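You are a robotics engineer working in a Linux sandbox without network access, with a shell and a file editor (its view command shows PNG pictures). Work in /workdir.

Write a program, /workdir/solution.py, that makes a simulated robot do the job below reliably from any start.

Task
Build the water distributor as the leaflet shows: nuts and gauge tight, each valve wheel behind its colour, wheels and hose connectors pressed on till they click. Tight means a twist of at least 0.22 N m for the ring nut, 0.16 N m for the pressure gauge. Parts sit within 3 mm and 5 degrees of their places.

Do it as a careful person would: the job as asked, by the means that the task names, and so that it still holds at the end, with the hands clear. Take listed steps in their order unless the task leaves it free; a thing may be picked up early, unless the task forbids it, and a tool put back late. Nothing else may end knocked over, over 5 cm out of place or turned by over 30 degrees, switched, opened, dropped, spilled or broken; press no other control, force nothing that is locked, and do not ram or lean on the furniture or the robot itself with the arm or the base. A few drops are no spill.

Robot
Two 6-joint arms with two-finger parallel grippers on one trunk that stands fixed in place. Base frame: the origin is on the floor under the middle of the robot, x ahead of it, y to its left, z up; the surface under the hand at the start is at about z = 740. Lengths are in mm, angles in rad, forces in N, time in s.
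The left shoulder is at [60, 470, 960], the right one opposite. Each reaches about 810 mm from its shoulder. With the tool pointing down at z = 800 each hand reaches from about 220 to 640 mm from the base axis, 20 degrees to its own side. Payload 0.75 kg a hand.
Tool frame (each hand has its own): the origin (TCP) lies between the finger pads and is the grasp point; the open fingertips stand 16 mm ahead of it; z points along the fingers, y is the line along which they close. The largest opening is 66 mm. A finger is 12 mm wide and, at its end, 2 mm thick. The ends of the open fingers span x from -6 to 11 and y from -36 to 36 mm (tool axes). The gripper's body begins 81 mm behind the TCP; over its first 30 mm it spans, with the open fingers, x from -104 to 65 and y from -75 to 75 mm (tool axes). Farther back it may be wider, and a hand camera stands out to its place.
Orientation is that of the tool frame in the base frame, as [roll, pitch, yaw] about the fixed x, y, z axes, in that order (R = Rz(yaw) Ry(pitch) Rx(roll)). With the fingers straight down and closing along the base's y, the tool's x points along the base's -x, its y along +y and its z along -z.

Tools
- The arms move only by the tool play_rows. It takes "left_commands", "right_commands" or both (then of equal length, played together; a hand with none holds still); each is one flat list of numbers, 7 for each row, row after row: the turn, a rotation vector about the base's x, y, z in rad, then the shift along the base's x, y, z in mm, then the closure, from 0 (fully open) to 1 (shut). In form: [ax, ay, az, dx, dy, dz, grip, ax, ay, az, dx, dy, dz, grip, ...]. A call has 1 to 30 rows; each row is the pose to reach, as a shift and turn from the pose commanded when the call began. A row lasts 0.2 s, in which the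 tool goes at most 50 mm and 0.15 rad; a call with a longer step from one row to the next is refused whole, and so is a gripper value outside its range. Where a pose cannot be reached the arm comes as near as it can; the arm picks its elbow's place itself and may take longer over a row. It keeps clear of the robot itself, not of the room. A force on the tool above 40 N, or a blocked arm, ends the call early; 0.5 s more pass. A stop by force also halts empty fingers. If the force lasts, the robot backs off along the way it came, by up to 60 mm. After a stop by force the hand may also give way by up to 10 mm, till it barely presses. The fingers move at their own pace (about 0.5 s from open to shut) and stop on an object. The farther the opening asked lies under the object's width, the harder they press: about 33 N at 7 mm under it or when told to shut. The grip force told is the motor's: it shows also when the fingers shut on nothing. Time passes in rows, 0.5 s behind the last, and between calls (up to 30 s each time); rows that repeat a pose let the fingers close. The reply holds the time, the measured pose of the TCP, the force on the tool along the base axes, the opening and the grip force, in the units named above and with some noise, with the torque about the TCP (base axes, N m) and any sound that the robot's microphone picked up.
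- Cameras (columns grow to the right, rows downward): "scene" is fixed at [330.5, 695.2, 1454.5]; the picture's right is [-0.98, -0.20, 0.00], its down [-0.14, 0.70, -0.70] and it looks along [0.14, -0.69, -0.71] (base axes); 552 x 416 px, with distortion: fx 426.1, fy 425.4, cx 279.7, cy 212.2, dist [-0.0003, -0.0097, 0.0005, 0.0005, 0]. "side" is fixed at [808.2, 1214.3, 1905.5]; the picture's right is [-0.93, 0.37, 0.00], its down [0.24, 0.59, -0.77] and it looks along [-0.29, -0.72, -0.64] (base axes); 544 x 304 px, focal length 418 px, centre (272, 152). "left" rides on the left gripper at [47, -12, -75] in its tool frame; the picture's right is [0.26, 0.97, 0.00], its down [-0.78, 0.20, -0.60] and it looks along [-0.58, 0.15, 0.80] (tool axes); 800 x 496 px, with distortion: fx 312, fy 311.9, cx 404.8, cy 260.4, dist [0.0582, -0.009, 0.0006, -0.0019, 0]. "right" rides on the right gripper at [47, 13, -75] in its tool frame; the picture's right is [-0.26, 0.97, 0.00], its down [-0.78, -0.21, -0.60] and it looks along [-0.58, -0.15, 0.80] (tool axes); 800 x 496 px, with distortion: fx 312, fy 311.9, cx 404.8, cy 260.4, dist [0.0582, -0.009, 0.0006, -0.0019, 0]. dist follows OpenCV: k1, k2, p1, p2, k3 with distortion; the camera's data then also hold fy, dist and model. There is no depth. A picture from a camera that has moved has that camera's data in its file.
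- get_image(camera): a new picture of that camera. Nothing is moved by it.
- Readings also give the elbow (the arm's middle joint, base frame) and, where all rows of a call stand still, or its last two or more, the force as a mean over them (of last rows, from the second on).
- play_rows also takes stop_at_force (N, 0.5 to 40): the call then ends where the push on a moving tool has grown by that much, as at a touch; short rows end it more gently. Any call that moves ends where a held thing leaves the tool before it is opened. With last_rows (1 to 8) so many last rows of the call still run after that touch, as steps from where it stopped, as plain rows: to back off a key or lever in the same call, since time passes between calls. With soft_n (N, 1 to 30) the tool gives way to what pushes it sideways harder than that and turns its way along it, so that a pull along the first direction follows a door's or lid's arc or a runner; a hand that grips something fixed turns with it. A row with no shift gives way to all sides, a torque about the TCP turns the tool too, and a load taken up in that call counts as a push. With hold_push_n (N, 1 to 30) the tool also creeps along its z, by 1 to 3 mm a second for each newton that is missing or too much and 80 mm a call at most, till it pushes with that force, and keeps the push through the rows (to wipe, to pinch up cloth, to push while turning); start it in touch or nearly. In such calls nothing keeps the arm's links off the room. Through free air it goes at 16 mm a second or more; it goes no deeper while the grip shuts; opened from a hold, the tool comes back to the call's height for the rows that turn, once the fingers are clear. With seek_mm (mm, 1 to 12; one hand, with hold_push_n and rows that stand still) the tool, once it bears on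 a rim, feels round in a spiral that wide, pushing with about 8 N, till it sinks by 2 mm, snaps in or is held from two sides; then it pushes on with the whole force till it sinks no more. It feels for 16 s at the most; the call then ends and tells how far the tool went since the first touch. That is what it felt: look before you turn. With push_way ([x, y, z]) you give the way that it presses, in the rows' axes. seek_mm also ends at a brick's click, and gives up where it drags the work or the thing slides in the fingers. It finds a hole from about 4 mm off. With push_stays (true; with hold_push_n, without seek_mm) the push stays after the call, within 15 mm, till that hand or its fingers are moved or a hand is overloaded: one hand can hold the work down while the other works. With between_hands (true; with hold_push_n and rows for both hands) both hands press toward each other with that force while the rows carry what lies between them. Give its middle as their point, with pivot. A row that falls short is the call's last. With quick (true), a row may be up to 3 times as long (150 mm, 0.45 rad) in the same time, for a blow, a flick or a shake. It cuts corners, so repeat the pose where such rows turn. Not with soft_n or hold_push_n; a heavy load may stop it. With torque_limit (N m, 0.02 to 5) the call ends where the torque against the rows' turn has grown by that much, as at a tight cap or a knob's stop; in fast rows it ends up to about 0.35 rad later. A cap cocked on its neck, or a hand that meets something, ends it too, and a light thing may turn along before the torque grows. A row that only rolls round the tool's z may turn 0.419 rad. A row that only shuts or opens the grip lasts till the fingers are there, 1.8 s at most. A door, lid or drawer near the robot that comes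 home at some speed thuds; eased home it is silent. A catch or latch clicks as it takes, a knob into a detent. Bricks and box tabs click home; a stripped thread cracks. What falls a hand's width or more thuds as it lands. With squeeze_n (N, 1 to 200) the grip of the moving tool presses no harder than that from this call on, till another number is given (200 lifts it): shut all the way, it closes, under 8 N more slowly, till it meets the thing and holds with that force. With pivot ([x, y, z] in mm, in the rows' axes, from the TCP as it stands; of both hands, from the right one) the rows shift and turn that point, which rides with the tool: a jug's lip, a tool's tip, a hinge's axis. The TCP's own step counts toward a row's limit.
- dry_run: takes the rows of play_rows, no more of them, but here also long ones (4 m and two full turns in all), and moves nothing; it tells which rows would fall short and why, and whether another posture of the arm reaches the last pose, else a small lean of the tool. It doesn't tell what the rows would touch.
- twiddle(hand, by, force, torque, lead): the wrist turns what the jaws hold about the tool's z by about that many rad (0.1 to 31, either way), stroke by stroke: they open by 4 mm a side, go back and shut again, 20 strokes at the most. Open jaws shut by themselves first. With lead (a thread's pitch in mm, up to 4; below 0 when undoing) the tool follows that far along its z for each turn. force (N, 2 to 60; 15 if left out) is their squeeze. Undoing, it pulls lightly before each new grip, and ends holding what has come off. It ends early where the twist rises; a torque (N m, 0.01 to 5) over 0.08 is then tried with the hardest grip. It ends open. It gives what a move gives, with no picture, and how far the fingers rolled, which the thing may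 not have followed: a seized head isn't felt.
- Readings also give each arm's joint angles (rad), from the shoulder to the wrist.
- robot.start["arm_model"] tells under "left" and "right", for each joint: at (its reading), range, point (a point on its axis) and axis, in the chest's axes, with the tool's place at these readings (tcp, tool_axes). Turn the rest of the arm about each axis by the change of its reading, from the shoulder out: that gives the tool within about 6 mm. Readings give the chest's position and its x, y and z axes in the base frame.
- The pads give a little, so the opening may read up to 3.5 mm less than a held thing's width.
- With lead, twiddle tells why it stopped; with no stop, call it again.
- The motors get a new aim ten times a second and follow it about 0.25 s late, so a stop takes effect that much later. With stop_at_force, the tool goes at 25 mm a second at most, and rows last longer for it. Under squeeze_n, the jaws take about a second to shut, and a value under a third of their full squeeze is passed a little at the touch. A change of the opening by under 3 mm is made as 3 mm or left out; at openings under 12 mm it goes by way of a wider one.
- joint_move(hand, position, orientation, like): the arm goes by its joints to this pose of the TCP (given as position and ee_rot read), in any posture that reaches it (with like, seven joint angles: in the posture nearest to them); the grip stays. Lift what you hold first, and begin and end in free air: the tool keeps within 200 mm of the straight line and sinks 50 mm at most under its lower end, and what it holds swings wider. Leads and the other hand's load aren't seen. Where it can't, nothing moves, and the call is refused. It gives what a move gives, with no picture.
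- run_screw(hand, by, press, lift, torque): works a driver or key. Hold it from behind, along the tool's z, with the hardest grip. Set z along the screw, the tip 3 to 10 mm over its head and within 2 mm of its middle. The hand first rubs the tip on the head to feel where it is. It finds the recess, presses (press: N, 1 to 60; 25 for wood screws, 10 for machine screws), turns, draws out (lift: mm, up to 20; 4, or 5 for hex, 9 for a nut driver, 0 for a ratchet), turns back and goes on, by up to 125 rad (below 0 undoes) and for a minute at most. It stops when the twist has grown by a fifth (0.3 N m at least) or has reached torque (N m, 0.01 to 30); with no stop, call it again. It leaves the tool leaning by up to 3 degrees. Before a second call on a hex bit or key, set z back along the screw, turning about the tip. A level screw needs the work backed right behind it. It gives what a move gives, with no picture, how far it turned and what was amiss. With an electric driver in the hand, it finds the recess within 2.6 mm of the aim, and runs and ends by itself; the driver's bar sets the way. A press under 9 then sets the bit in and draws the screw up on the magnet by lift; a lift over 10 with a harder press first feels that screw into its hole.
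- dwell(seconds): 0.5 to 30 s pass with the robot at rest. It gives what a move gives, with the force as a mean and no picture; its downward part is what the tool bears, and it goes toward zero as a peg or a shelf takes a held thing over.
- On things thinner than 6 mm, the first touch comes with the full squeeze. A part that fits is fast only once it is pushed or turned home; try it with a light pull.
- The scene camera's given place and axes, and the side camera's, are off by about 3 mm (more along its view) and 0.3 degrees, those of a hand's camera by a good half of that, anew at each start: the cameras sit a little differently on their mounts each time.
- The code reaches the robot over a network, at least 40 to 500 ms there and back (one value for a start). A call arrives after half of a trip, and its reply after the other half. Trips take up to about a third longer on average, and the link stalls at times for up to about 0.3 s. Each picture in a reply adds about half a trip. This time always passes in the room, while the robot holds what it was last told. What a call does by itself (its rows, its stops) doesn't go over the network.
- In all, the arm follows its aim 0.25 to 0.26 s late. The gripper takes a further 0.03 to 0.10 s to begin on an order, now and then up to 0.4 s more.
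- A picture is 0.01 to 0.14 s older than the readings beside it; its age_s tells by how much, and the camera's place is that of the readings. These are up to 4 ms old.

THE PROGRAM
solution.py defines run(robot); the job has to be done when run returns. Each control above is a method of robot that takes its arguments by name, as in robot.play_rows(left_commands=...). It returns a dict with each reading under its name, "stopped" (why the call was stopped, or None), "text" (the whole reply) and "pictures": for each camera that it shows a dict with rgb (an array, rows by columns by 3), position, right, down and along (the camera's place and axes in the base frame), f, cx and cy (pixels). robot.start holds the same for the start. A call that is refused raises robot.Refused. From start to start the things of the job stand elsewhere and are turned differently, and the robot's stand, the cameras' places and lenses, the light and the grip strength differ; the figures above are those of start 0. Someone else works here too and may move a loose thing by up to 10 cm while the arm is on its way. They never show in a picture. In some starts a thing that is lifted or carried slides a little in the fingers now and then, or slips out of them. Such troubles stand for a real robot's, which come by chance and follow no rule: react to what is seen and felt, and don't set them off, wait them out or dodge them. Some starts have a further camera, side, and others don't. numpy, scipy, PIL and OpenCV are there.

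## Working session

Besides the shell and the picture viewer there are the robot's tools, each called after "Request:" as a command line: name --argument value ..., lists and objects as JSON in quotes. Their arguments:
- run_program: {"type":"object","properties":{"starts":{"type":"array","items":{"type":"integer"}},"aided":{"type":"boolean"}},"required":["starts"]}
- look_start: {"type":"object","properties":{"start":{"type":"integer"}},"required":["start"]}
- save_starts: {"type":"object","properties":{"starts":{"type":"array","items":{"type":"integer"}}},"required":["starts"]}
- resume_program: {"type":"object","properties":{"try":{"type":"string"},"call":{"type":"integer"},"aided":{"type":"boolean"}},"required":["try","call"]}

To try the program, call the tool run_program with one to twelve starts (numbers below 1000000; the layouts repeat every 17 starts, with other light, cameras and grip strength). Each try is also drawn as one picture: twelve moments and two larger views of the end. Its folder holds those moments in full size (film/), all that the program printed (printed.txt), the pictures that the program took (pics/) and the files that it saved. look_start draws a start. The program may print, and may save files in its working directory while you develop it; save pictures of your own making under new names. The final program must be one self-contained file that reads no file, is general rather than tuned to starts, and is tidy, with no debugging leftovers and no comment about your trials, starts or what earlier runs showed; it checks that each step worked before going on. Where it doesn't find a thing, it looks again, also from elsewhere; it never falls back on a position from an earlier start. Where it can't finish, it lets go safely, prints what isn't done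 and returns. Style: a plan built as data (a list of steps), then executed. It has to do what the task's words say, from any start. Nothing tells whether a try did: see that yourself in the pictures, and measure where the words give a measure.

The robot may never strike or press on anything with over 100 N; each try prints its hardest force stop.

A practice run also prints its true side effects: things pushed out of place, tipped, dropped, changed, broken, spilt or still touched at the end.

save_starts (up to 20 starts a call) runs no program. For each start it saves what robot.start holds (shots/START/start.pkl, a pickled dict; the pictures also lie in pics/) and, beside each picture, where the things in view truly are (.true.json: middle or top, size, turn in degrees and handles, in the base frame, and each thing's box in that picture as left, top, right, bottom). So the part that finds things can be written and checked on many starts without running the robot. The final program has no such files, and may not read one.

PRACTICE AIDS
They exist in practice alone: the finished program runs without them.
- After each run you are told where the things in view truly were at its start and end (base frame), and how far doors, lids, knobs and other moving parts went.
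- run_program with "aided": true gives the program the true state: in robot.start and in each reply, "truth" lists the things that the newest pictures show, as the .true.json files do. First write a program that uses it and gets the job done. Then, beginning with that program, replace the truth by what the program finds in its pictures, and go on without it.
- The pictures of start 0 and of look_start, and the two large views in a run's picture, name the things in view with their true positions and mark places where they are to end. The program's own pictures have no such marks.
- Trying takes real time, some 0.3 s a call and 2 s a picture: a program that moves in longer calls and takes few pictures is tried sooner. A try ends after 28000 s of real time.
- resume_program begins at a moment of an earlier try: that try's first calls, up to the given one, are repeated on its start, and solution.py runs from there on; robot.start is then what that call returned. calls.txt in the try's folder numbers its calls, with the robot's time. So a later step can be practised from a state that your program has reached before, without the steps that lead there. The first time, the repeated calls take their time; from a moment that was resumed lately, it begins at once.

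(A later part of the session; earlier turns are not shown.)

```bash
cd /workdir && ls -la && wc -l src/*.py dev/*.py
```

```text
total 48
drwxr-xr-x  9 agent agent 4096 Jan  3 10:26 .
drwxr-xr-x 22 root  root  4096 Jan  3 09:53 ..
drwxr-xr-x  3 agent agent 4096 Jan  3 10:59 dev
-rw-r--r--  1 agent agent 1191 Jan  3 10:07 mont.py
drwxr-xr-x  2 agent agent 4096 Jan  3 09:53 pics
drwxr-xr-x 20 agent agent 4096 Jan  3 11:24 runs
drwxr-xr-x 27 agent agent 4096 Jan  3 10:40 shots
-rw-r--r--  1 agent agent 1727 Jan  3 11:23 solution.py
drwxr-xr-x  2 agent agent 4096 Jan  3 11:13 src
drwxr-xr-x  3 agent agent 4096 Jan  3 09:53 start0
drwxr-xr-x  2 agent agent 4096 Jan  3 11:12 tmp
   57 src/00_head.py
  169 src/10_arm.py
  192 src/15_shapes.py
  177 src/20_view.py
   49 src/30_fit.py
   44 dev/base.py
   34 dev/dims.py
   38 dev/edge0.py
   21 dev/fake.py
   47 dev/fitfinger.py
   35 dev/fitkin.py
   31 dev/kin.py
   57 dev/lib.py
   25 dev/load.py
   15 dev/plot.py
   36 dev/refine.py
   83 dev/sfm.py
 1110 total
```

```bash
cd /workdir && cat src/00_head.py src/10_arm.py
```

```text
"""Builds the water distributor with two soft six-joint arms and their hand cameras."""
import itertools
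from dataclasses import dataclass, field

import cv2
import numpy as np
from scipy import ndimage, sparse
from scipy.spatial.transform import Rotation

X, Y, Z = np.eye(3)
DOWN = np.diag([-1.0, 1.0, -1.0])
TABLE = 740.0
rad = np.radians


class Trouble(Exception):
    """A step did not work out."""


def unit(v):
    v = np.asarray(v, float)
    return v / np.maximum(np.linalg.norm(v, axis=-1, keepdims=True), 1e-12)


def norm(v):
    return float(np.linalg.norm(v))


def turn(w):
    """Rotation matrix of a rotation vector."""
    return cv2.Rodrigues(np.asarray(w, float))[0]


def turn_of(R):
    """Rotation vector of a rotation matrix."""
    return Rotation.from_matrix(R).as_rotvec()


def align(a, b):
    """The least rotation that takes direction a to direction b."""
    a, b = unit(a), unit(b)
    axis = np.cross(a, b)
    if norm(axis) < 1e-9:
        return np.eye(3) if a @ b > 0 else turn(np.pi * unit(np.cross(a, Y if abs(a[1]) < 0.9 else X)))
    return turn(unit(axis) * np.arctan2(norm(axis), a @ b))


def angle(a, b):
    """Angle between two directions, in degrees."""
    return float(np.degrees(np.arccos(np.clip(unit(a) @ unit(b), -1, 1))))


def tool(yaw, lean=0.0):
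    """Tool axes with the fingers down, leaning by `lean` degrees toward the heading `yaw`."""
    return turn(Z * rad(yaw)) @ turn(-Y * rad(lean)) @ DOWN


# ---------------------------------------------------------------- the arms

JOINTS = [0, 1, 3, 4, 5, 6]
OPENING = 66.0
STIFFNESS = np.array([95.0, 215.0, 270.0, 52.0, 70.0, 25.0])


class Arm:
    """One arm: kinematics, calibration, and moves that allow for the slack that friction gives each joint."""

    def __init__(self, robot, side, state):
        model = robot.start["arm_model"][side]
        points = np.array(model["point"])[JOINTS]
        at = np.array(model["at"])[JOINTS]
        self.robot, self.side, self.state = robot, side, state
        self.shoulder = points[1] + np.round(robot.start["chest position"])
        self.upper = norm(points[2] - points[1])
        self.fore = norm(points[4] - points[2])
        self.hand = norm(np.array(model["tcp"]) - points[4])
        elbow = points[2] - points[1]
        heading = at[0] * model["axis"][0][2]
        self.crook = np.arctan2(elbow @ [np.cos(heading), np.sin(heading), 0], elbow[2]) - at[1]
        self.signs = np.where([1, 0, 0, 1, 0, 1], np.sign(model["axis"][0][2]), 1.0)
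        self.limits = np.array(model["range"])[JOINTS]
        self.offsets = np.zeros(6)
        self.mount = np.zeros(6)
        self.aim = self.motors() + self.give(self.motors())[0]
        self.closure = 0.0
        self.held = None

    def chain(self, q):
        """Tool place and axes, and each joint's point and axis, at the true angles q."""
        q = q * self.signs
        out = np.array([np.cos(q[0]), np.sin(q[0]), 0.0])
        across = np.array([-out[1], out[0], 0.0])
        elbow = self.shoulder + self.upper * (np.sin(q[1] + self.crook) * out + np.cos(q[1] + self.crook) * Z)
        fore = np.sin(q[1] + q[2]) * out + np.cos(q[1] + q[2]) * Z
        wrist = elbow + self.fore * fore
        hinge = turn(fore * q[3]) @ across
        z = turn(hinge * q[4]) @ fore
        y = turn(z * q[5]) @ hinge
        R = np.stack([np.cross(y, z), y, z], 1)
        points = np.array([self.shoulder, self.shoulder, elbow, wrist, wrist, wrist])
        axes = np.array([Z, across, across, fore, hinge, z]) * self.signs[:, None]
        return wrist + self.hand * z, R, points, axes

    def stretch(self, p, R):
        """How far the wrist is from the shoulder at that pose."""
        return norm(p - self.hand * R[:, 2] - self.shoulder)

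    def angles(self, p, R):
        """True joint angles for a pose; beyond reach, those of the stretched arm."""
        d = p - self.hand * R[:, 2] - self.shoulder
        heading, r = np.arctan2(d[1], d[0]), np.hypot(d[0], d[1])
        span = min(norm(d), self.upper + self.fore - 0.01)
        a = np.arctan2(r, d[2]) - np.arccos((self.upper ** 2 + span ** 2 - self.fore ** 2) / (2 * self.upper * span))
        b = np.arctan2(r - self.upper * np.sin(a), d[2] - self.upper * np.cos(a))
        out = np.array([np.cos(heading), np.sin(heading), 0.0])
        across = np.array([-out[1], out[0], 0.0])
        fore = np.sin(b) * out + np.cos(b) * Z
        up = np.cross(fore, across)
        z = R[:, 2]
        twist = np.arctan2(z @ across, -z @ up)
        hinge = np.cos(twist) * across + np.sin(twist) * up
        roll = np.arctan2(np.cross(hinge, R[:, 1]) @ z, hinge @ R[:, 1])
        bend = np.arccos(np.clip(z @ fore, -1, 1))
        return np.array([heading, a - self.crook, b - a + self.crook, twist, bend, roll]) * self.signs

    def reaches(self, p, R, spare=12.0):
        """Whether the pose lies well within reach and away from joint limits and the wrist's dead centre."""
        if not 230 < self.stretch(p, R) < self.upper + self.fore - spare:
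            return False
        q = self.angles(p, R)
        inside = np.all(q[[0, 1, 3, 4, 5]] > self.limits[[0, 1, 3, 4, 5], 0] + 0.15) and np.all(q < self.limits[:, 1] - 0.15)
        return bool(inside and q[4] > 0.3 and abs(q[3]) < 1.9)

    def read(self, name):
        return np.array(self.state[f"{self.side}_{name}"], float)

    def motors(self):
        """Motor angles: the joint readings, refined by the steadier reading of the tool's pose."""
        q = self.read("joint angles")[JOINTS]
        p, R, points, axes = self.chain(q)
        told = Rotation.from_euler("xyz", self.read("ee_rot")).as_matrix()
        J = np.vstack([np.cross(axes, p - points).T / 0.1, axes.T / 0.001, np.eye(6) / 0.001])
        e = np.r_[(self.read("position") - p) / 0.1, turn_of(told @ R.T) / 0.001, np.zeros(6)]
        return q + np.linalg.lstsq(J, e, rcond=None)[0]

    def pose(self):
        """Where the tool truly is."""
        return self.chain(self.motors() + self.offsets)[:2]

    @property
    def width(self):
        return float(self.read("width"))

    def call(self, name, **arguments):
        reply = getattr(self.robot, name)(**arguments)
        self.state.update(reply)
        return reply

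    def give(self, q, force=(0, 0, 0), twist=(0, 0, 0)):
        """How far the soft joints yield to the arm's weight and a push of the tool, and how far friction lets them lag."""
        p, _, points, axes = self.chain(q)
        torque = axes @ twist
        for place, load, joints in ((points[2], 5 * Z, 2), (points[3], 4 * Z, 3), (p, 3.5 * Z + force, 6)):
            torque[:joints] += (np.cross(axes, place - points) @ load)[:joints] / 1000
        reach = np.hypot(*(points[3] - self.shoulder)[:2])
        return torque / STIFFNESS, rad([0.25, 0.0018 * reach - 0.15, 0.33, 0.08, 0.07, 0.2])

    def play(self, poses, force=(0, 0, 0), twist=(0, 0, 0), closures=None, rest=1, **options):
        """Run through true poses in one call. Each joint's aim allows for its sag, its friction and the wanted push."""
        q, lead = self.motors(), np.zeros(6)
        p0, R0 = self.chain(self.aim)[:2]
        forces, rows = np.broadcast_to(force, (len(poses), 3)), []
        for i, (p, R) in enumerate(poses):
            goal = self.angles(p, R) - self.offsets
            bend, slack = self.give(goal, forces[i], twist)
            moving = np.abs(goal - q) > rad([0.06, 0.08, 0.12, 0.05, 0.05, 0.3])
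            lead = np.where(moving, np.sign(goal - q) * slack, lead)
            q = np.where(moving, goal, q)
            self.aim = q + bend + lead
            p1, R1 = self.chain(self.aim)[:2]
            if closures is not None:
                self.closure = closures[i]
            rows.append([*turn_of(R1 @ R0.T), *(p1 - p0), self.closure])
        rows += rows[-1:] * rest
        return self.call("play_rows", **{f"{self.side}_commands": [float(v) for row in rows for v in row]}, **options)

    def hang(self):
        """The tool touches nothing, so its aim cannot be farther off than sag and friction allow."""
        q = self.motors()
        bend, slack = self.give(q)
        self.aim = q + bend + np.clip(self.aim - q - bend, -slack, slack)

    def line(self, p, R, step=30.0):
        """Poses along the straight way from here to (p, R), easing in at the end."""
        p0, R0 = self.pose()
        w = turn_of(R @ R0.T)
        n = int(max(norm(p - p0) / step, norm(w) / 0.1 * 30 / max(step, 15))) + 1
        shares = [i / n for i in range(1, n)] + [1 - 0.45 / n, 1 - 0.15 / n, 1]
        return [(p0 + s * (p - p0), turn(s * w) @ R0) for s in shares]

    def follow(self, poses, **options):
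        for i in range(0, len(poses), 28):
            reply = self.play(poses[i:i + 28], **options)
            self.hang()
            if reply["stopped"]:
                break
        return reply

    def move(self, p, R, step=30.0, **options):
        return self.follow(self.line(np.asarray(p, float), R, step), **options)

    def settle(self, p, R, within=0.7, tries=6):
        """Aim again and again, till the fingertips rest over their place."""
        for _ in range(tries):
            p1, R1 = self.pose()
            miss = p1 + 10 * R1[:, 2] - p - 10 * R[:, 2]
            if norm(miss * [1, 1, 0.35]) < within and norm(turn_of(R @ R1.T)) < rad(1.0):
                break
            self.follow([(p, R)])

    def fingers(self, width, **options):
        """Open or shut the fingers without moving the arm."""
        self.closure = float(np.clip(1 - width / OPENING, 0, 1))
        return self.call("play_rows", **{f"{self.side}_commands": [0, 0, 0, 0, 0, 0, self.closure] * 3}, **options)
```

```bash
cd /workdir && cat src/15_shapes.py src/20_view.py src/30_fit.py
```

```text
# ---------------------------------------------------------------- shapes of things

TOP, BRASS, GREEN, BLACK, WHITE, RED, BLUE, YELLOW, STEEL, WOOD, OTHER = range(11)
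COLOURS = {"red": RED, "blue": BLUE, "yellow": YELLOW, "white": WHITE}


class Lathe:
    """A turned solid. Each row of the profile is a radius, a height and the stuff that leads up to it."""

    def __init__(self, profile, at=(0, 0, 0), axis=Z):
        profile = np.array(profile, float)
        self.r, self.z, self.stuff = profile[:, 0], profile[:, 1], profile[1:, 2].astype(int)
        self.at, self.R = np.array(at, float), align(Z, axis)
        self.middle = self.at + self.R[:, 2] * (self.z.min() + self.z.max()) / 2
        self.size = np.hypot(self.r.max(), np.ptp(self.z) / 2)
        self.flat = np.abs(np.diff(self.z)) < 1e-6
        self.slope = np.diff(self.r) / np.where(self.flat, 1e9, np.diff(self.z))

    def hit(self, origin, rays):
        o, d = (origin - self.at) @ self.R, (rays @ self.R)[:, None, :]
        r0, r1, z0, z1 = self.r[:-1], self.r[1:], self.z[:-1], self.z[1:]
        level = r0 + self.slope * (o[2] - z0)
        a = d[..., 0] ** 2 + d[..., 1] ** 2 - (self.slope * d[..., 2]) ** 2
        b = o[0] * d[..., 0] + o[1] * d[..., 1] - level * self.slope * d[..., 2]
        with np.errstate(all="ignore"):
            root = np.sqrt(b * b - a * (o[0] ** 2 + o[1] ** 2 - level ** 2))
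            far = np.full(a.shape, np.inf)
            for t in ((-b + root) / a, (-b - root) / a):
                z = o[2] + t * d[..., 2]
                far = np.where(((z - z0) * (z - z1) <= 0) & (t > 0) & (t < far), t, far)
            t = (z0 - o[2]) / d[..., 2]
            r = np.hypot(o[0] + t * d[..., 0], o[1] + t * d[..., 1])
            far = np.where(self.flat, np.where(((r - r0) * (r - r1) <= 0) & (t > 0), t, np.inf), far)
        return far.min(1), self.stuff[far.argmin(1)]

    def edges(self, eye, gap):
        """Points and tangents of the rims and of the outline as seen from `eye`."""
        eye = (eye - self.at) @ self.R
        points, tangents = [], []
        for r, z in zip(self.r, self.z):
            a = np.linspace(0, 2 * np.pi, int(2 * np.pi * r / gap), endpoint=False)
            points.append(np.c_[r * np.cos(a), r * np.sin(a), np.full_like(a, z)])
            tangents.append(np.c_[-np.sin(a), np.cos(a), 0 * a])
        for i in np.flatnonzero(~self.flat):
            share = (self.r[i] + self.slope[i] * (eye[2] - self.z[i])) / max(np.hypot(*eye[:2]), 1e-6)
            n = int(abs(self.z[i + 1] - self.z[i]) / gap)
            if abs(share) < 1 and n:
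                for a in np.arctan2(eye[1], eye[0]) + np.array([1, -1]) * np.arccos(share):
                    ends = np.c_[self.r[i:i + 2] * np.cos(a), self.r[i:i + 2] * np.sin(a), self.z[i:i + 2]]
                    points.append(ends[0] + ((np.arange(n) + 0.5) / n)[:, None] * (ends[1] - ends[0]))
                    tangents.append(np.tile(unit(ends[1] - ends[0]), (n, 1)))
        return np.vstack(points) @ self.R.T + self.at, np.vstack(tangents) @ self.R.T

    def distance(self, points):
        """Roughly how far points are from the solid."""
        p = (points - self.at) @ self.R
        r, z = np.hypot(p[:, 0], p[:, 1])[:, None], p[:, 2:]
        beside = r - np.maximum(self.r[:-1], self.r[1:])
        beyond = np.abs(z - (self.z[:-1] + self.z[1:]) / 2) - np.abs(np.diff(self.z)) / 2
        return (np.hypot(np.maximum(beside, 0), np.maximum(beyond, 0)) + np.minimum(np.maximum(beside, beyond), 0)).min(1)


class Block:
    """A box. One with rounded edges lends no edges to a fit."""

    def __init__(self, x, y, z, stuff, sharp=True):
        self.low, self.high = np.array([x, y, z], float).T
        self.stuff, self.sharp = stuff, sharp
        self.middle, self.size = (self.low + self.high) / 2, norm(self.high - self.low) / 2

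    def hit(self, origin, rays):
        rays = np.where(np.abs(rays) < 1e-9, 1e-9, rays)
        a, b = (self.low - origin) / rays, (self.high - origin) / rays
        enter, leave = np.minimum(a, b).max(1), np.maximum(a, b).min(1)
        return np.where((enter <= leave) & (enter > 0), enter, np.inf), np.full(len(rays), self.stuff)

    def edges(self, eye, gap):
        points, tangents = [np.zeros((0, 3))], [np.zeros((0, 3))]
        span = self.high - self.low
        for k, corner in itertools.product(range(3), itertools.product((0, 1), repeat=3)):
            n = int(span[k] / gap / 2)
            if self.sharp and n and corner[k] == 0 and (corner[2] or span[2] > 1):
                shares = (np.arange(n) + 0.5) / n
                points.append(self.low + span * corner + shares[:, None] * span * np.eye(3)[k])
                tangents.append(np.tile(np.eye(3)[k], (n, 1)))
        return np.vstack(points), np.vstack(tangents)

    def distance(self, points):
        out = np.abs(points - self.middle) - (self.high - self.low) / 2
        return np.linalg.norm(np.maximum(out, 0), axis=1) + np.minimum(out.max(1), 0)


def wheel_shape(stuff):
    return [Lathe([(0, 10, 0), (6.5, 10, stuff), (6.5, 0, stuff), (16.6, 0, stuff), (16.8, 13.5, stuff), (13.5, 17.5, stuff), (0, 17.5, stuff)])]


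SHAPES = {
    "insert": [Lathe([(0, 0, 0), (6.5, 0, WHITE), (8, 1.5, WHITE), (8, 8.2, WHITE), (8.3, 9.8, BLACK), (8, 14, WHITE), (12, 14, BRASS),
                      (12, 17, BRASS), (7, 17, BRASS), (7, 32, BRASS), (6, 32, BRASS), (6, 40.5, BRASS), (4.5, 42, BRASS), (0, 42, BRASS)])],
    "nut": [Lathe([(7.6, 12, 0), (13.5, 12, BLACK), (13.5, 0, BLACK), (17.8, 0, BLACK), (17.8, 13.7, BLACK), (16.5, 15, BLACK),
                   (7.6, 15, BLACK), (7.6, 12, BLACK)])],
    "gauge": [Lathe([(0, 8, 0), (5.5, 8, BRASS), (5.5, 0, BRASS), (12.5, 0, BRASS), (12.5, 10, BRASS), (20.8, 10, BLACK), (20.8, 29, BLACK),
                     (18.7, 30, BLACK), (0, 30, WHITE)])],
    "connector": [Lathe([(0, 20, 0), (8.5, 20, BLACK), (8.5, 0, BLACK), (11, 0, BLACK), (15.8, 0, GREEN), (15.8, 24.7, GREEN), (13.8, 26.3, GREEN),
                         (13.7, 40, BLACK), (10.3, 45, BLACK), (6.5, 45, BLACK), (6.5, 30, BLACK), (0, 30, BLACK)])],
    "rack": [Block((-85, 85), (-20, 20), (0, 22), WOOD)],
    **{f"{name} wheel": wheel_shape(stuff) for name, stuff in COLOURS.items()},
}

OUTLETS = [-68.0, -2.0, 64.0, 130.0]
SOCKETS = [np.array([u, 34.2, 54.0]) for u in OUTLETS]
NIPPLES = [np.array([u, -20.7, 52.0]) for u in OUTLETS]
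STUD = np.array([-134.0, 34.2, 46.0])


def distributor_shape(tags):
    solids = [Block((-172, 176.5), (-61.5, 61.5), (0, 8), STEEL), Block((-158, 160), (16.5, 52), (8, 39.5), GREEN, False),
              Block((-164.3, -97.7), (-44.7, -14.4), (8, 8.2), WHITE),
              Lathe([(11.6, 0, 0), (11.6, 5.7, BRASS), (14.1, 5.7, BRASS), (14.1, 21.2, BRASS), (0, 21.2, BRASS)], (-158, 34.2, 22.5), -X),
              Lathe([(6, -7, 0), (6, -1, BRASS), (5.2, 0, BRASS), (0, 0, BRASS)], STUD)]
    for u, socket, nipple, tag in zip(OUTLETS, SOCKETS, NIPPLES, tags):
        solids += [Lathe([(13, -14.5, 0), (13, -1, BRASS), (12, 0, BRASS), (9.2, 0, BRASS), (9.2, -16, BRASS), (0, -16, BRASS)], socket),
                   Lathe([(13.6, -44, 0), (13.6, -23.5, GREEN), (12, -22, GREEN), (7.5, -22, GREEN), (7.5, -8, BRASS), (7.9, -6, BLACK),
                          (7.5, -2, BRASS), (6, 0, BRASS), (4.5, 0, BRASS), (0, 0, BLACK)], nipple),
                   Block((u - 9, u + 9), (-15, 18), (8, 26), GREEN, False), Block((u - 22, u + 22), (-58.6, -39.6), (8, 8.2), tag)]
    return solids


@dataclass(eq=False)
class Thing:
    """Something on the table: its solids, and the place and axes of its own frame."""
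    kind: str
    p: np.ndarray
    R: np.ndarray
    solids: list = None
    seat: tuple = None
    done: bool = False
    notes: dict = field(default_factory=dict)

    def __post_init__(self):
        self.solids = self.solids or SHAPES[self.kind]

    def at(self, point):
        return self.p + self.R @ point

    @property
    def axis(self):
        return self.R[:, 2]

    @property
    def middle(self):
        return self.at(self.solids[0].middle)

    def distance(self, points):
        local = (points - self.p) @ self.R
        return np.min([solid.distance(local) for solid in self.solids], 0)


def cast(things, origin, rays):
    """For each ray: how far it goes, the stuff that it meets, and the index of that thing (-1: the table)."""
    far = np.where(rays[:, 2] < -0.02, (TABLE - origin[2]) / np.minimum(rays[:, 2], -0.02), 1e4)
    stuff, index = np.where(far < 1e4, TOP, OTHER), np.full(len(rays), -1)
    for i, thing in enumerate(things):
        o, d = (origin - thing.p) @ thing.R, rays @ thing.R
        for solid in thing.solids:
            to = solid.middle - o
            near = np.flatnonzero(to @ to - np.maximum(d @ to, 0) ** 2 < solid.size ** 2)
            if len(near):
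                t, s = solid.hit(o, d[near])
                nearer = t < far[near]
                near = near[nearer]
                far[near], stuff[near], index[near] = t[nearer], s[nearer], i
    return far, stuff, index


BLADE = np.array([[8, 0, 16], [-3, 0, 16], [8, 1.5, 16], [-3, 1.5, 16], [19, 4, -32], [19, 21, -32],
                  [-30, 8, -68], [-30, 27, -68], [33, 8, -68]], float)
KNUCKLE = np.array([[16.3 + 13 * np.cos(a), y, -53 + 13 * np.sin(a)] for a in rad([-90, -30, 0, 30, 60, 90, 150]) for y in (10, 24)])


def finger_hulls(width):
    """Corners of the convex pieces of both fingers, in the tool's frame."""
    return [(hull + [0, width / 2, 0]) * [1, side, 1] for hull in (BLADE, KNUCKLE) for side in (1, -1)]


def with_edges(corners, n):
    """The corners of a convex piece and points on all lines between them."""
    i, j = np.triu_indices(len(corners), 1)
    shares = np.linspace(0, 1, n)[:, None, None]
    return (corners[i] * shares + corners[j] * (1 - shares)).reshape(-1, 3)


# ---------------------------------------------------------------- pictures and calibration


class View:
    """A hand camera's picture, with the camera's true place."""

    def __init__(self, arm, picture):
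        self.arm, self.rgb, self.width = arm, picture["rgb"], arm.width
        self.K = np.array([[picture["f"], 0, picture["cx"]], [0, picture.get("fy", picture["f"]), picture["cy"]], [0, 0, 1.0]])
        self.dist = np.array(picture.get("dist", np.zeros(5)), float)
        self.q = arm.motors()
        p, R = arm.chain(self.q)[:2]
        axes = Rotation.from_matrix(np.array([picture[k] for k in ("right", "down", "along")]).T).as_matrix()
        self.seat = R.T @ (picture["position"] - p), R.T @ axes
        self.locate()
        self.smooth = cv2.GaussianBlur(self.rgb.astype(np.float32), (0, 0), 0.7)
        self.free = self.clear(4)

    def locate(self):
        arm = self.arm
        self.p, self.tool, self.points, self.axes = arm.chain(self.q + arm.offsets)
        self.C = self.p + self.tool @ (self.seat[0] + arm.mount[3:])
        self.R = self.tool @ turn(arm.mount[:3]) @ self.seat[1]

    def project(self, points):
        """Pixels of points; those behind the camera or far outside its field land off the picture."""
        c = (points - self.C) @ self.R
        depth = np.maximum(c[..., 2], 1e-3)
        x, y = np.clip(c[..., 0] / depth, -9, 9), np.clip(c[..., 1] / depth, -9, 9)
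        k1, k2, p1, p2 = self.dist[:4]
        r = np.minimum(x * x + y * y, 3.0)
        gain = 1 + k1 * r + k2 * r * r
        u = x * gain + 2 * p1 * x * y + p2 * (r + 2 * x * x)
        v = y * gain + p1 * (r + 2 * y * y) + 2 * p2 * x * y
        pixels = np.stack([u * self.K[0, 0] + self.K[0, 2], v * self.K[1, 1] + self.K[1, 2]], -1)
        return np.where(c[..., 2:] > 5, pixels, -1e4)

    def flat(self, pixels):
        """Pixels as undistorted coordinates at unit depth."""
        return cv2.undistortPoints(np.asarray(pixels, float).reshape(-1, 1, 2), self.K, self.dist)[:, 0]

    def rays(self, pixels):
        flat = self.flat(pixels)
        return unit(np.c_[flat, np.ones(len(flat))] @ self.R.T)

    def shows(self, points):
        """Which points fall on the picture beside the fingers."""
        u, v = np.round(self.project(points)).astype(int).T
        height, width = self.free.shape
        return (u > 3) & (v > 3) & (u < width - 4) & (v < height - 4) & self.free[v % height, u % width]

    def clear(self, margin):
        """Mask of the pixels that are that many pixels clear of the hand's own fingers."""
        mask = np.ones(self.rgb.shape[:2], np.uint8)
        for hull in finger_hulls(self.width):
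            pixels = self.project(self.p + with_edges(hull, 5) @ self.tool.T)
            cv2.fillConvexPoly(mask, cv2.convexHull(pixels[pixels[:, 0] > -9000].astype(np.int32)), 0)
        return cv2.erode(mask, cv2.getStructuringElement(cv2.MORPH_ELLIPSE, (2 * margin + 1,) * 2)) > 0


def skew(v):
    return np.cross(v[..., None, :], -np.eye(3))


def feature_pairs(views):
    """Features of each view, and the matches between views that fit one rigid scene."""
    sift = cv2.SIFT_create(1500, contrastThreshold=0.015)
    spots, marks = [], []
    for view in views:
        grey = (255 * (cv2.cvtColor(view.rgb, cv2.COLOR_RGB2GRAY) / 255) ** 0.7).astype(np.uint8)
        keys, d = sift.detectAndCompute(grey, view.clear(6).astype(np.uint8))
        spots.append(view.flat(np.array([k.pt for k in keys]) - 0.25) if keys else np.zeros((0, 2)))
        marks.append(np.sqrt(d / d.sum(1, keepdims=True)) if keys else np.zeros((0, 128), np.float32))
    pairs = {}
    for i, j in itertools.combinations(range(len(views)), 2):
        if views[i].R[:, 2] @ views[j].R[:, 2] < 0.5 or min(len(spots[i]), len(spots[j])) < 20:
            continue
        like = marks[i] @ marks[j].T
        rows, best = np.arange(len(like)), like.argmax(1)
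        first, mutual = like[rows, best], like.argmax(0)[best] == rows
        like[rows, best] = 0
        a = np.flatnonzero(mutual & (1 - first < 0.64 * (1 - like.max(1))))
        if len(a) >= 12:
            pairs[i, j] = a, best[a]
    return spots, pairs


def feature_tracks(views, spots, pairs, within, check):
    """Observations (view, point, place in the view) and first guesses of points seen at least thrice."""
    first = np.cumsum([0] + [len(s) for s in spots])
    owner = np.repeat(np.arange(len(views)), np.diff(first))
    rays = np.vstack([unit(np.c_[s, np.ones(len(s))] @ v.R.T) for s, v in zip(spots, views)])
    links = [np.zeros((0, 2), int)]
    for (i, j), (a, b) in pairs.items():
        normal = unit(np.cross(views[j].C - views[i].C, rays[first[i] + a]))
        good = np.abs((normal * rays[first[j] + b]).sum(1)) < within
        a, b = a[good], b[good]
        if check and len(a) >= 15:
            good = cv2.findEssentialMat(spots[i][a], spots[j][b], np.eye(3), cv2.RANSAC, 0.999, 0.003)[1]
            if good is None:
                continue
            a, b = a[good[:, 0] > 0], b[good[:, 0] > 0]
        if len(a) >= (15 if check else 8):
            links.append(np.c_[first[i] + a, first[j] + b])
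    links = np.vstack(links)
    graph = sparse.coo_matrix((np.ones(len(links)), links.T), (first[-1],) * 2)
    count, point = sparse.csgraph.connected_components(graph, directed=False)
    centres = np.array([v.C for v in views])[owner]
    across = np.eye(3) - rays[:, :, None] * rays[:, None, :]
    A, b = np.zeros((count, 3, 3)), np.zeros((count, 3))
    np.add.at(A, point, across)
    np.add.at(b, point, np.einsum("nij,nj->ni", across, centres))
    places = np.linalg.solve(A + 1e-9 * np.eye(3), b[..., None])[..., 0]
    size = np.bincount(point)
    distinct = np.bincount(np.unique(point * len(views) + owner) // len(views))
    behind = np.bincount(point, ((places[point] - centres) * rays).sum(1) < 60)
    good = (size >= 3) & (distinct == size) & (behind == 0) & (np.linalg.eigvalsh(A)[:, 0] > 0.01)
    keep = good[point]
    return owner[keep], (np.cumsum(good) - 1)[point[keep]], np.vstack(spots)[keep], places[good]


def adjust(arms, views, tracks, scales):
    """Bundle adjustment of the joints' offsets and the cameras' seats. Returns the share of features that fit."""
    seen, point, flat, places = tracks
    spread = np.r_[rad([2, 1, 1, 3, 3, 3]), rad([0.25] * 3), [2.5] * 3]
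    stiffness = np.r_[np.tile(spread, len(arms)), np.tile(np.r_[rad([0.05] * 3), [0.25] * 3], len(views))] ** -2.0
    fixed, count = 12 * len(arms), len(seen)
    wobble = np.zeros((len(views), 6))
    for scale in scales:
        chain = np.zeros((len(views), 6, len(stiffness)))
        for i, view in enumerate(views):
            k = 12 * arms.index(view.arm)
            chain[i, :3, k:k + 6], chain[i, 3:, k:k + 6] = view.axes.T, np.cross(view.axes, view.C - view.points).T
            chain[i, :3, k + 6:k + 9] = chain[i, 3:, k + 9:k + 12] = view.tool
            chain[i, :, fixed + 6 * i:fixed + 6 * i + 6] = np.eye(6)
        chain = chain.reshape(6 * len(views), -1)
        R = np.array([turn(w[:3]) @ v.R for v, w in zip(views, wobble)])[seen]
        d = places[point] - (np.array([v.C for v in views]) + wobble[:, 3:])[seen]
        c = np.einsum("nji,nj->ni", R, d)
        depth, f = np.maximum(c[:, 2:], 20), views[0].K[0, 0]
        miss = (c[:, :2] / depth - flat) * f
        error = np.linalg.norm(miss, axis=1)
        weight = (c[:, 2] > 20) / np.hypot(1, error / scale) / max(scale, 0.5)
        J = np.concatenate([np.broadcast_to(np.eye(2), (count, 2, 2)), -(c[:, :2] / depth)[..., None]], 2)
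        J = J * (f * weight[:, None] / depth)[..., None] @ R.transpose(0, 2, 1)
        rows = np.arange(count + 1)
        A = sparse.bsr_matrix((np.concatenate([J @ skew(d), -J], 2), seen, rows), (2 * count, 6 * len(views))).tocsr()
        B = sparse.bsr_matrix((J, point, rows), (2 * count, 3 * len(places))).tocsr()
        own = np.tile(1e-4 * np.eye(3), (len(places), 1, 1))
        np.add.at(own, point, J.transpose(0, 2, 1) @ J)
        own = sparse.bsr_matrix((np.linalg.inv(own), np.arange(len(places)), np.arange(len(places) + 1))).tocsr()
        r, W = (miss * weight[:, None]).ravel(), A.T @ B
        now = np.r_[np.concatenate([np.r_[arm.offsets, arm.mount] for arm in arms]), wobble.ravel()]
        H = chain.T @ (A.T @ A - W @ own @ W.T).toarray() @ chain + np.diag(stiffness)
        step = -np.linalg.solve(H, chain.T @ (A.T @ r - W @ (own @ (B.T @ r))) + stiffness * now)
        places = places - (own @ (B.T @ r + W.T @ (chain @ step))).reshape(-1, 3)
        for k, arm in enumerate(arms):
            arm.offsets, arm.mount = (now + step)[12 * k:12 * k + 12].reshape(2, 6)
        wobble = (now + step)[fixed:].reshape(-1, 6)
        for view in views:
            view.locate()
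    return float(np.mean(error < 1.5))


def calibrate(arms, views):
    """Find how far the true joints and cameras lie from their readings. Tells whether the pictures agree with it."""
    spots, pairs = feature_pairs(views)
    share = 0.0
    for within, check, scales in ((0.2, True, [30] * 3 + [12] * 3 + [5] * 3 + [2] * 3), (0.02, True, [3, 3, 1, 1, 1]),
                                  (0.005, False, [1, 1, 0.6, 0.6, 0.6, 0.6])):
        tracks = feature_tracks(views, spots, pairs, within, check)
        if len(tracks[3]) < 60:
            return False
        share = adjust(arms, views, tracks, scales)
    return share > 0.6


# ---------------------------------------------------------------- fitting shapes to pictures


def sample(picture, pixels):
    """Colours of a picture at fractional pixels of shape (n, m, 2)."""
    return cv2.remap(picture, pixels.astype(np.float32), None, cv2.INTER_LINEAR, borderMode=cv2.BORDER_REPLICATE)


def edge_profiles(view, thing, others, steps):
    """Visible edge points of a thing, the directions across them, and how strong an edge the picture shows along these."""
    eye = (view.C - thing.p) @ thing.R
    gap = max(1.5, norm(thing.middle - view.C) / 90)
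    points, tangents = (np.vstack(part) @ thing.R.T for part in zip(*(solid.edges(eye, gap) for solid in thing.solids)))
    points += thing.p
    keep = view.shows(points)
    points, across = points[keep], unit(np.cross(tangents[keep], points[keep] - view.C))
    depth = np.linalg.norm(points - view.C, axis=1)
    far, stuff, _ = cast([thing] + others, view.C, unit(np.r_[points - 0.12 * across, points + 0.12 * across] - view.C))
    far, stuff = far.reshape(2, -1), stuff.reshape(2, -1)
    keep = (far.min(0) > depth - 3.5) & (stuff[0] != stuff[1])
    if keep.sum() < 5:
        return None
    points, across, pixel = points[keep], across[keep], depth[keep] / view.K[0, 0]
    colours = sample(view.smooth, view.project(points[:, None] + across[:, None] * steps[:, None]))
    strength = np.linalg.norm(np.gradient(colours, steps, axis=1), axis=2) * pixel[:, None]
    strength = np.minimum(strength, 60) ** 3
    return points, across, pixel, strength / (strength.max(1, keepdims=True) + 8 ** 3)


def fit(thing, views, others, spread, frame=np.eye(3), reaches=(6, 2.5)):
    """Move a thing till its edges lie on those in the pictures. `spread`: how far it may shift and turn along the frame's axes."""
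    stiffness = np.diag(np.r_[spread[:3], rad(spread[3:])] ** -2.0)
    moved = np.zeros(6)
    for reach in reaches:
        steps = np.linspace(-reach, reach, 41)
        found = [f for f in (edge_profiles(view, thing, others, steps) for view in views) if f]
        if not found:
            return 0.0
        points, across, pixel, strength = (np.concatenate(part) for part in zip(*found))
        middle = thing.middle
        J, x = np.c_[across @ frame, np.cross(points - middle, across) @ frame], np.zeros(6)
        for width in np.geomspace(reach / 2, 0.5, 14):
            near = strength * np.exp(-0.5 * ((steps - (J @ x)[:, None]) / np.maximum(width, pixel)[:, None]) ** 2)
            weight = near.max(1) / np.maximum(pixel, 0.4) ** 2 / 4
            x = np.linalg.solve(J.T * weight @ J + stiffness, J.T * weight @ (near @ steps / (near.sum(1) + 1e-9)) - stiffness @ moved)
        moved += x
        spin = turn(frame @ x[3:])
        thing.p, thing.R = middle + spin @ (thing.p - middle) + frame @ x[:3], spin @ thing.R
    return float(np.mean(near.max(1) > 0.3))
```

```bash
cd /workdir && cat dev/lib.py && cat solution.py
```

```text
import glob,sys,pickle,time,os
for _f in sorted(glob.glob('/workdir/src/*.py')):
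    exec(compile(open(_f).read(),_f,'exec'))
np.set_printoptions(precision=2,suppress=True,linewidth=200)
def extra(r):
    return ' | '.join(l for l in r['text'].split('\n') if not l.startswith(('clock','left_','right_','chest','left joints','right joints')))
class Rig:
    def __init__(s,robot,cal=None):
        sys.stdout=open('out.txt','w',buffering=1)
        s.robot=robot; s.state=dict(robot.start); s.arms=[Arm(robot,h,s.state) for h in('left','right')]; s.log=[]; s.truth=robot.start.get('truth')
        pickle.dump(robot.start,open('start.pkl','wb'))
        if cal:
            C=pickle.load(open(cal,'rb')); pickle.dump(C,open('cal.pkl','wb'))
            for a,(o,m) in zip(s.arms,C): a.offsets,a.mount=o,m
        for a in s.arms: a.closure=1.0 if a.read('gripper_force')>3 else 1-a.width/66
    def pic(s,a,tag=''):
        c=a if isinstance(a,str) else a.side
        r=s.robot.get_image(camera=c); s.truth=r.get('truth',s.truth)
        s.log.append(dict(cam=c,tag=tag,pic=r['pictures'][c],truth=s.truth,read={k:v for k,v in s.state.items() if k not in('pictures','text','truth')}))
        return None if isinstance(a,str) else View(a,r['pictures'][c])
    def save(s): pickle.dump(s.log,open('log.pkl','wb'))
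    def show(s,a,tag=''):
        print(tag,a.side,a.pose()[0],'F',a.read('ft_force'),'T',a.read('ft_torque'),'w',a.width,a.read('gripper_force'),extra(s.state))
    def tru(s,name,near=None):
        T=[t for t in s.truth if name in t['name']]
        if near is not None: T.sort(key=lambda t:norm(np.array(t['centre'][:2])-near[:2]))
        return T[0]
def load_things(run):
    return [Thing(k,p,R,distributor_shape([RED,BLUE,YELLOW,WHITE]) if k=='distributor' else None) for k,p,R in pickle.load(open(run+'/things.pkl','rb'))]
def rows(*steps): return [float(v) for s in steps for v in s]
def xpick(G,A,th,h,Tl,w,T,dbg=True):
    oth=[t for t in T if t is not th]
    def goal(): return np.array([th.p[0],th.p[1],741.3+h])-unit(Tl[:,0]*[1,1,0])*2.6/max(abs(Tl[2,2]),.5)
    A.fingers(w+26); A.move(goal()+[0,0,70],Tl); A.move(goal()+[0,0,45],Tl); v=G.pic(A,'above'); p0=th.p.copy(); th.p[2]=741.3
    s=fit(th,[v],oth,[6,6,.01,.01,.01,.01]); p=goal(); print('look',th.kind,th.p-p0,'%.2f'%s,end=' ')
    A.move(p,Tl,step=15); print('down',A.pose()[0]-p,end=' '); A.settle(p,Tl,within=1); print('settled',A.pose()[0]-p)
    A.fingers(0); p1,R1=A.pose(); loc=R1.T@(th.p-p1); Rl=R1.T@th.R; mid=loc+Rl@th.solids[0].middle; loc[1]-=mid[1]
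    A.move(np.r_[p[:2],860],Tl); A.held=(th,loc,Rl); print('  w',A.width,'grasp',loc); xheld(G,A,T)
def xheld(G,A,T):
    th,loc,Rl=A.held; v=G.pic(A,'held'); th.p=v.p+v.tool@loc; th.R=v.tool@Rl
    s=fit(th,[v],[t for t in T if t is not th],[2,1,.5,1,4,.01],v.tool,(3,2))
    A.held=(th,v.tool.T@(th.p-v.p),v.tool.T@th.R); print('  held',A.held[1],'axis',np.degrees(A.held[2][:2,2]),'%.2f'%s)
def xpose(A,p,Tl):
    """tool pose that puts held part upright with its origin at p"""
    th,loc,Rl=A.held; R=align(Tl@Rl[:,2],Z)@Tl; return p-R@loc,R
def xwhere(A):
    p,R=A.pose(); return p+R@A.held[1]
def xheld2(G,A,B,T):
    th,loc,Rl=A.held; v=G.pic(A,'held'); v2=G.pic(B,'held2'); oth=[t for t in T if t is not th]
    for vs,sp in (([v],[2,1,.5,1,4,.01]),([v],[2,1,2,1,4,.01]),([v,v2],[2,1,2,1,4,.01])):
        th.p=v.p+v.tool@loc; th.R=v.tool@Rl
        s=fit(th,vs,oth,sp,v.tool,(3,2))
        print('   ',len(vs),'views',v.tool.T@(th.p-v.p),'axis',np.degrees((v.tool.T@th.R)[:2,2]),'%.2f'%s)
    A.held=(th,v.tool.T@(th.p-v.p),v.tool.T@th.R)
def swung(A,pose,d):
    """pose turned about the wrist so that the held part shifts by d"""
    p,R=pose; w=p-A.hand*R[:,2]; tip=p+R@A.held[1]; S=align(tip-w,tip+d-w); return w+S@(p-w),S@R
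import sys; sys.path.insert(0,'/workdir/dev')
from lib import *
def run(robot):
    G=Rig(robot,'/workdir/runs/004_start5/cal.pkl'); L,R=G.arms
    T=load_things('/workdir/runs/004_start5'); D=T[0]; rng=np.random.default_rng(0)
    Tl=tool(-20); L.fingers(0); L.held=(None,np.array([2.6,0,16]),DOWN)
    for c in (np.array([500,150,741.3]),np.array([400,400,741.3])):
      c=c+[55,0,0]*(c[1]<200)*0 if False else c
      if c[1]<200: c=np.array([565.,215,741.3])
      P=lambda d:xpose(L,c+d,Tl)
      L.move(*P([0,0,120])); L.move(*P([0,0,14])); print(c,L.stretch(*P([0,0,0])))
      for mode in ('row','creep','shoulder'):
        E=[]
        for k in range(10):
            L.follow([P([0,0,z]) for z in(12,12,8,5)])
            for n in range(10):
                a=xwhere(L)-c
                if norm(a[:2])<.6 and a[2]>1.5: break
                if a[2]<2: L.follow([P([0,0,z]) for z in(12,12,8,5)])
                else: L.follow([P([0,0,min(a[2],4)])])
            t=L.state['clock']
            if mode=='row': L.play([P([0,0,-3.5])])
            elif mode=='shoulder':
                q=L.motors()+L.offsets; p,Rr,Pt,Ax=L.chain(q); tip=p+Rr@L.held[1]; J=np.cross(Ax,tip-Pt)
                x=np.linalg.lstsq(J[[1,3,4]].T,c+[0,0,-3.5]-tip,rcond=None)[0]; q[[1,3,4]]+=x; L.play([L.chain(q)[:2]])
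            else: L.call('play_rows',left_commands=[0,0,0,0,0,0,1],hold_push_n=1.5,push_way=[0,0,-1])
            b=xwhere(L)-c; E.append(np.r_[b-a,n]); print('  ',mode,n,a,b,L.read('ft_force'),'%.1f'%(L.state['clock']-t),extra(L.state))
            if mode=='creep':
                L.move(*P([0,0,25])); L.move(*P([0,0,12]))
        E=np.array(E); print(mode,'mean',E.mean(0),'sd',E.std(0))
      L.move(*P([0,0,120]))
```

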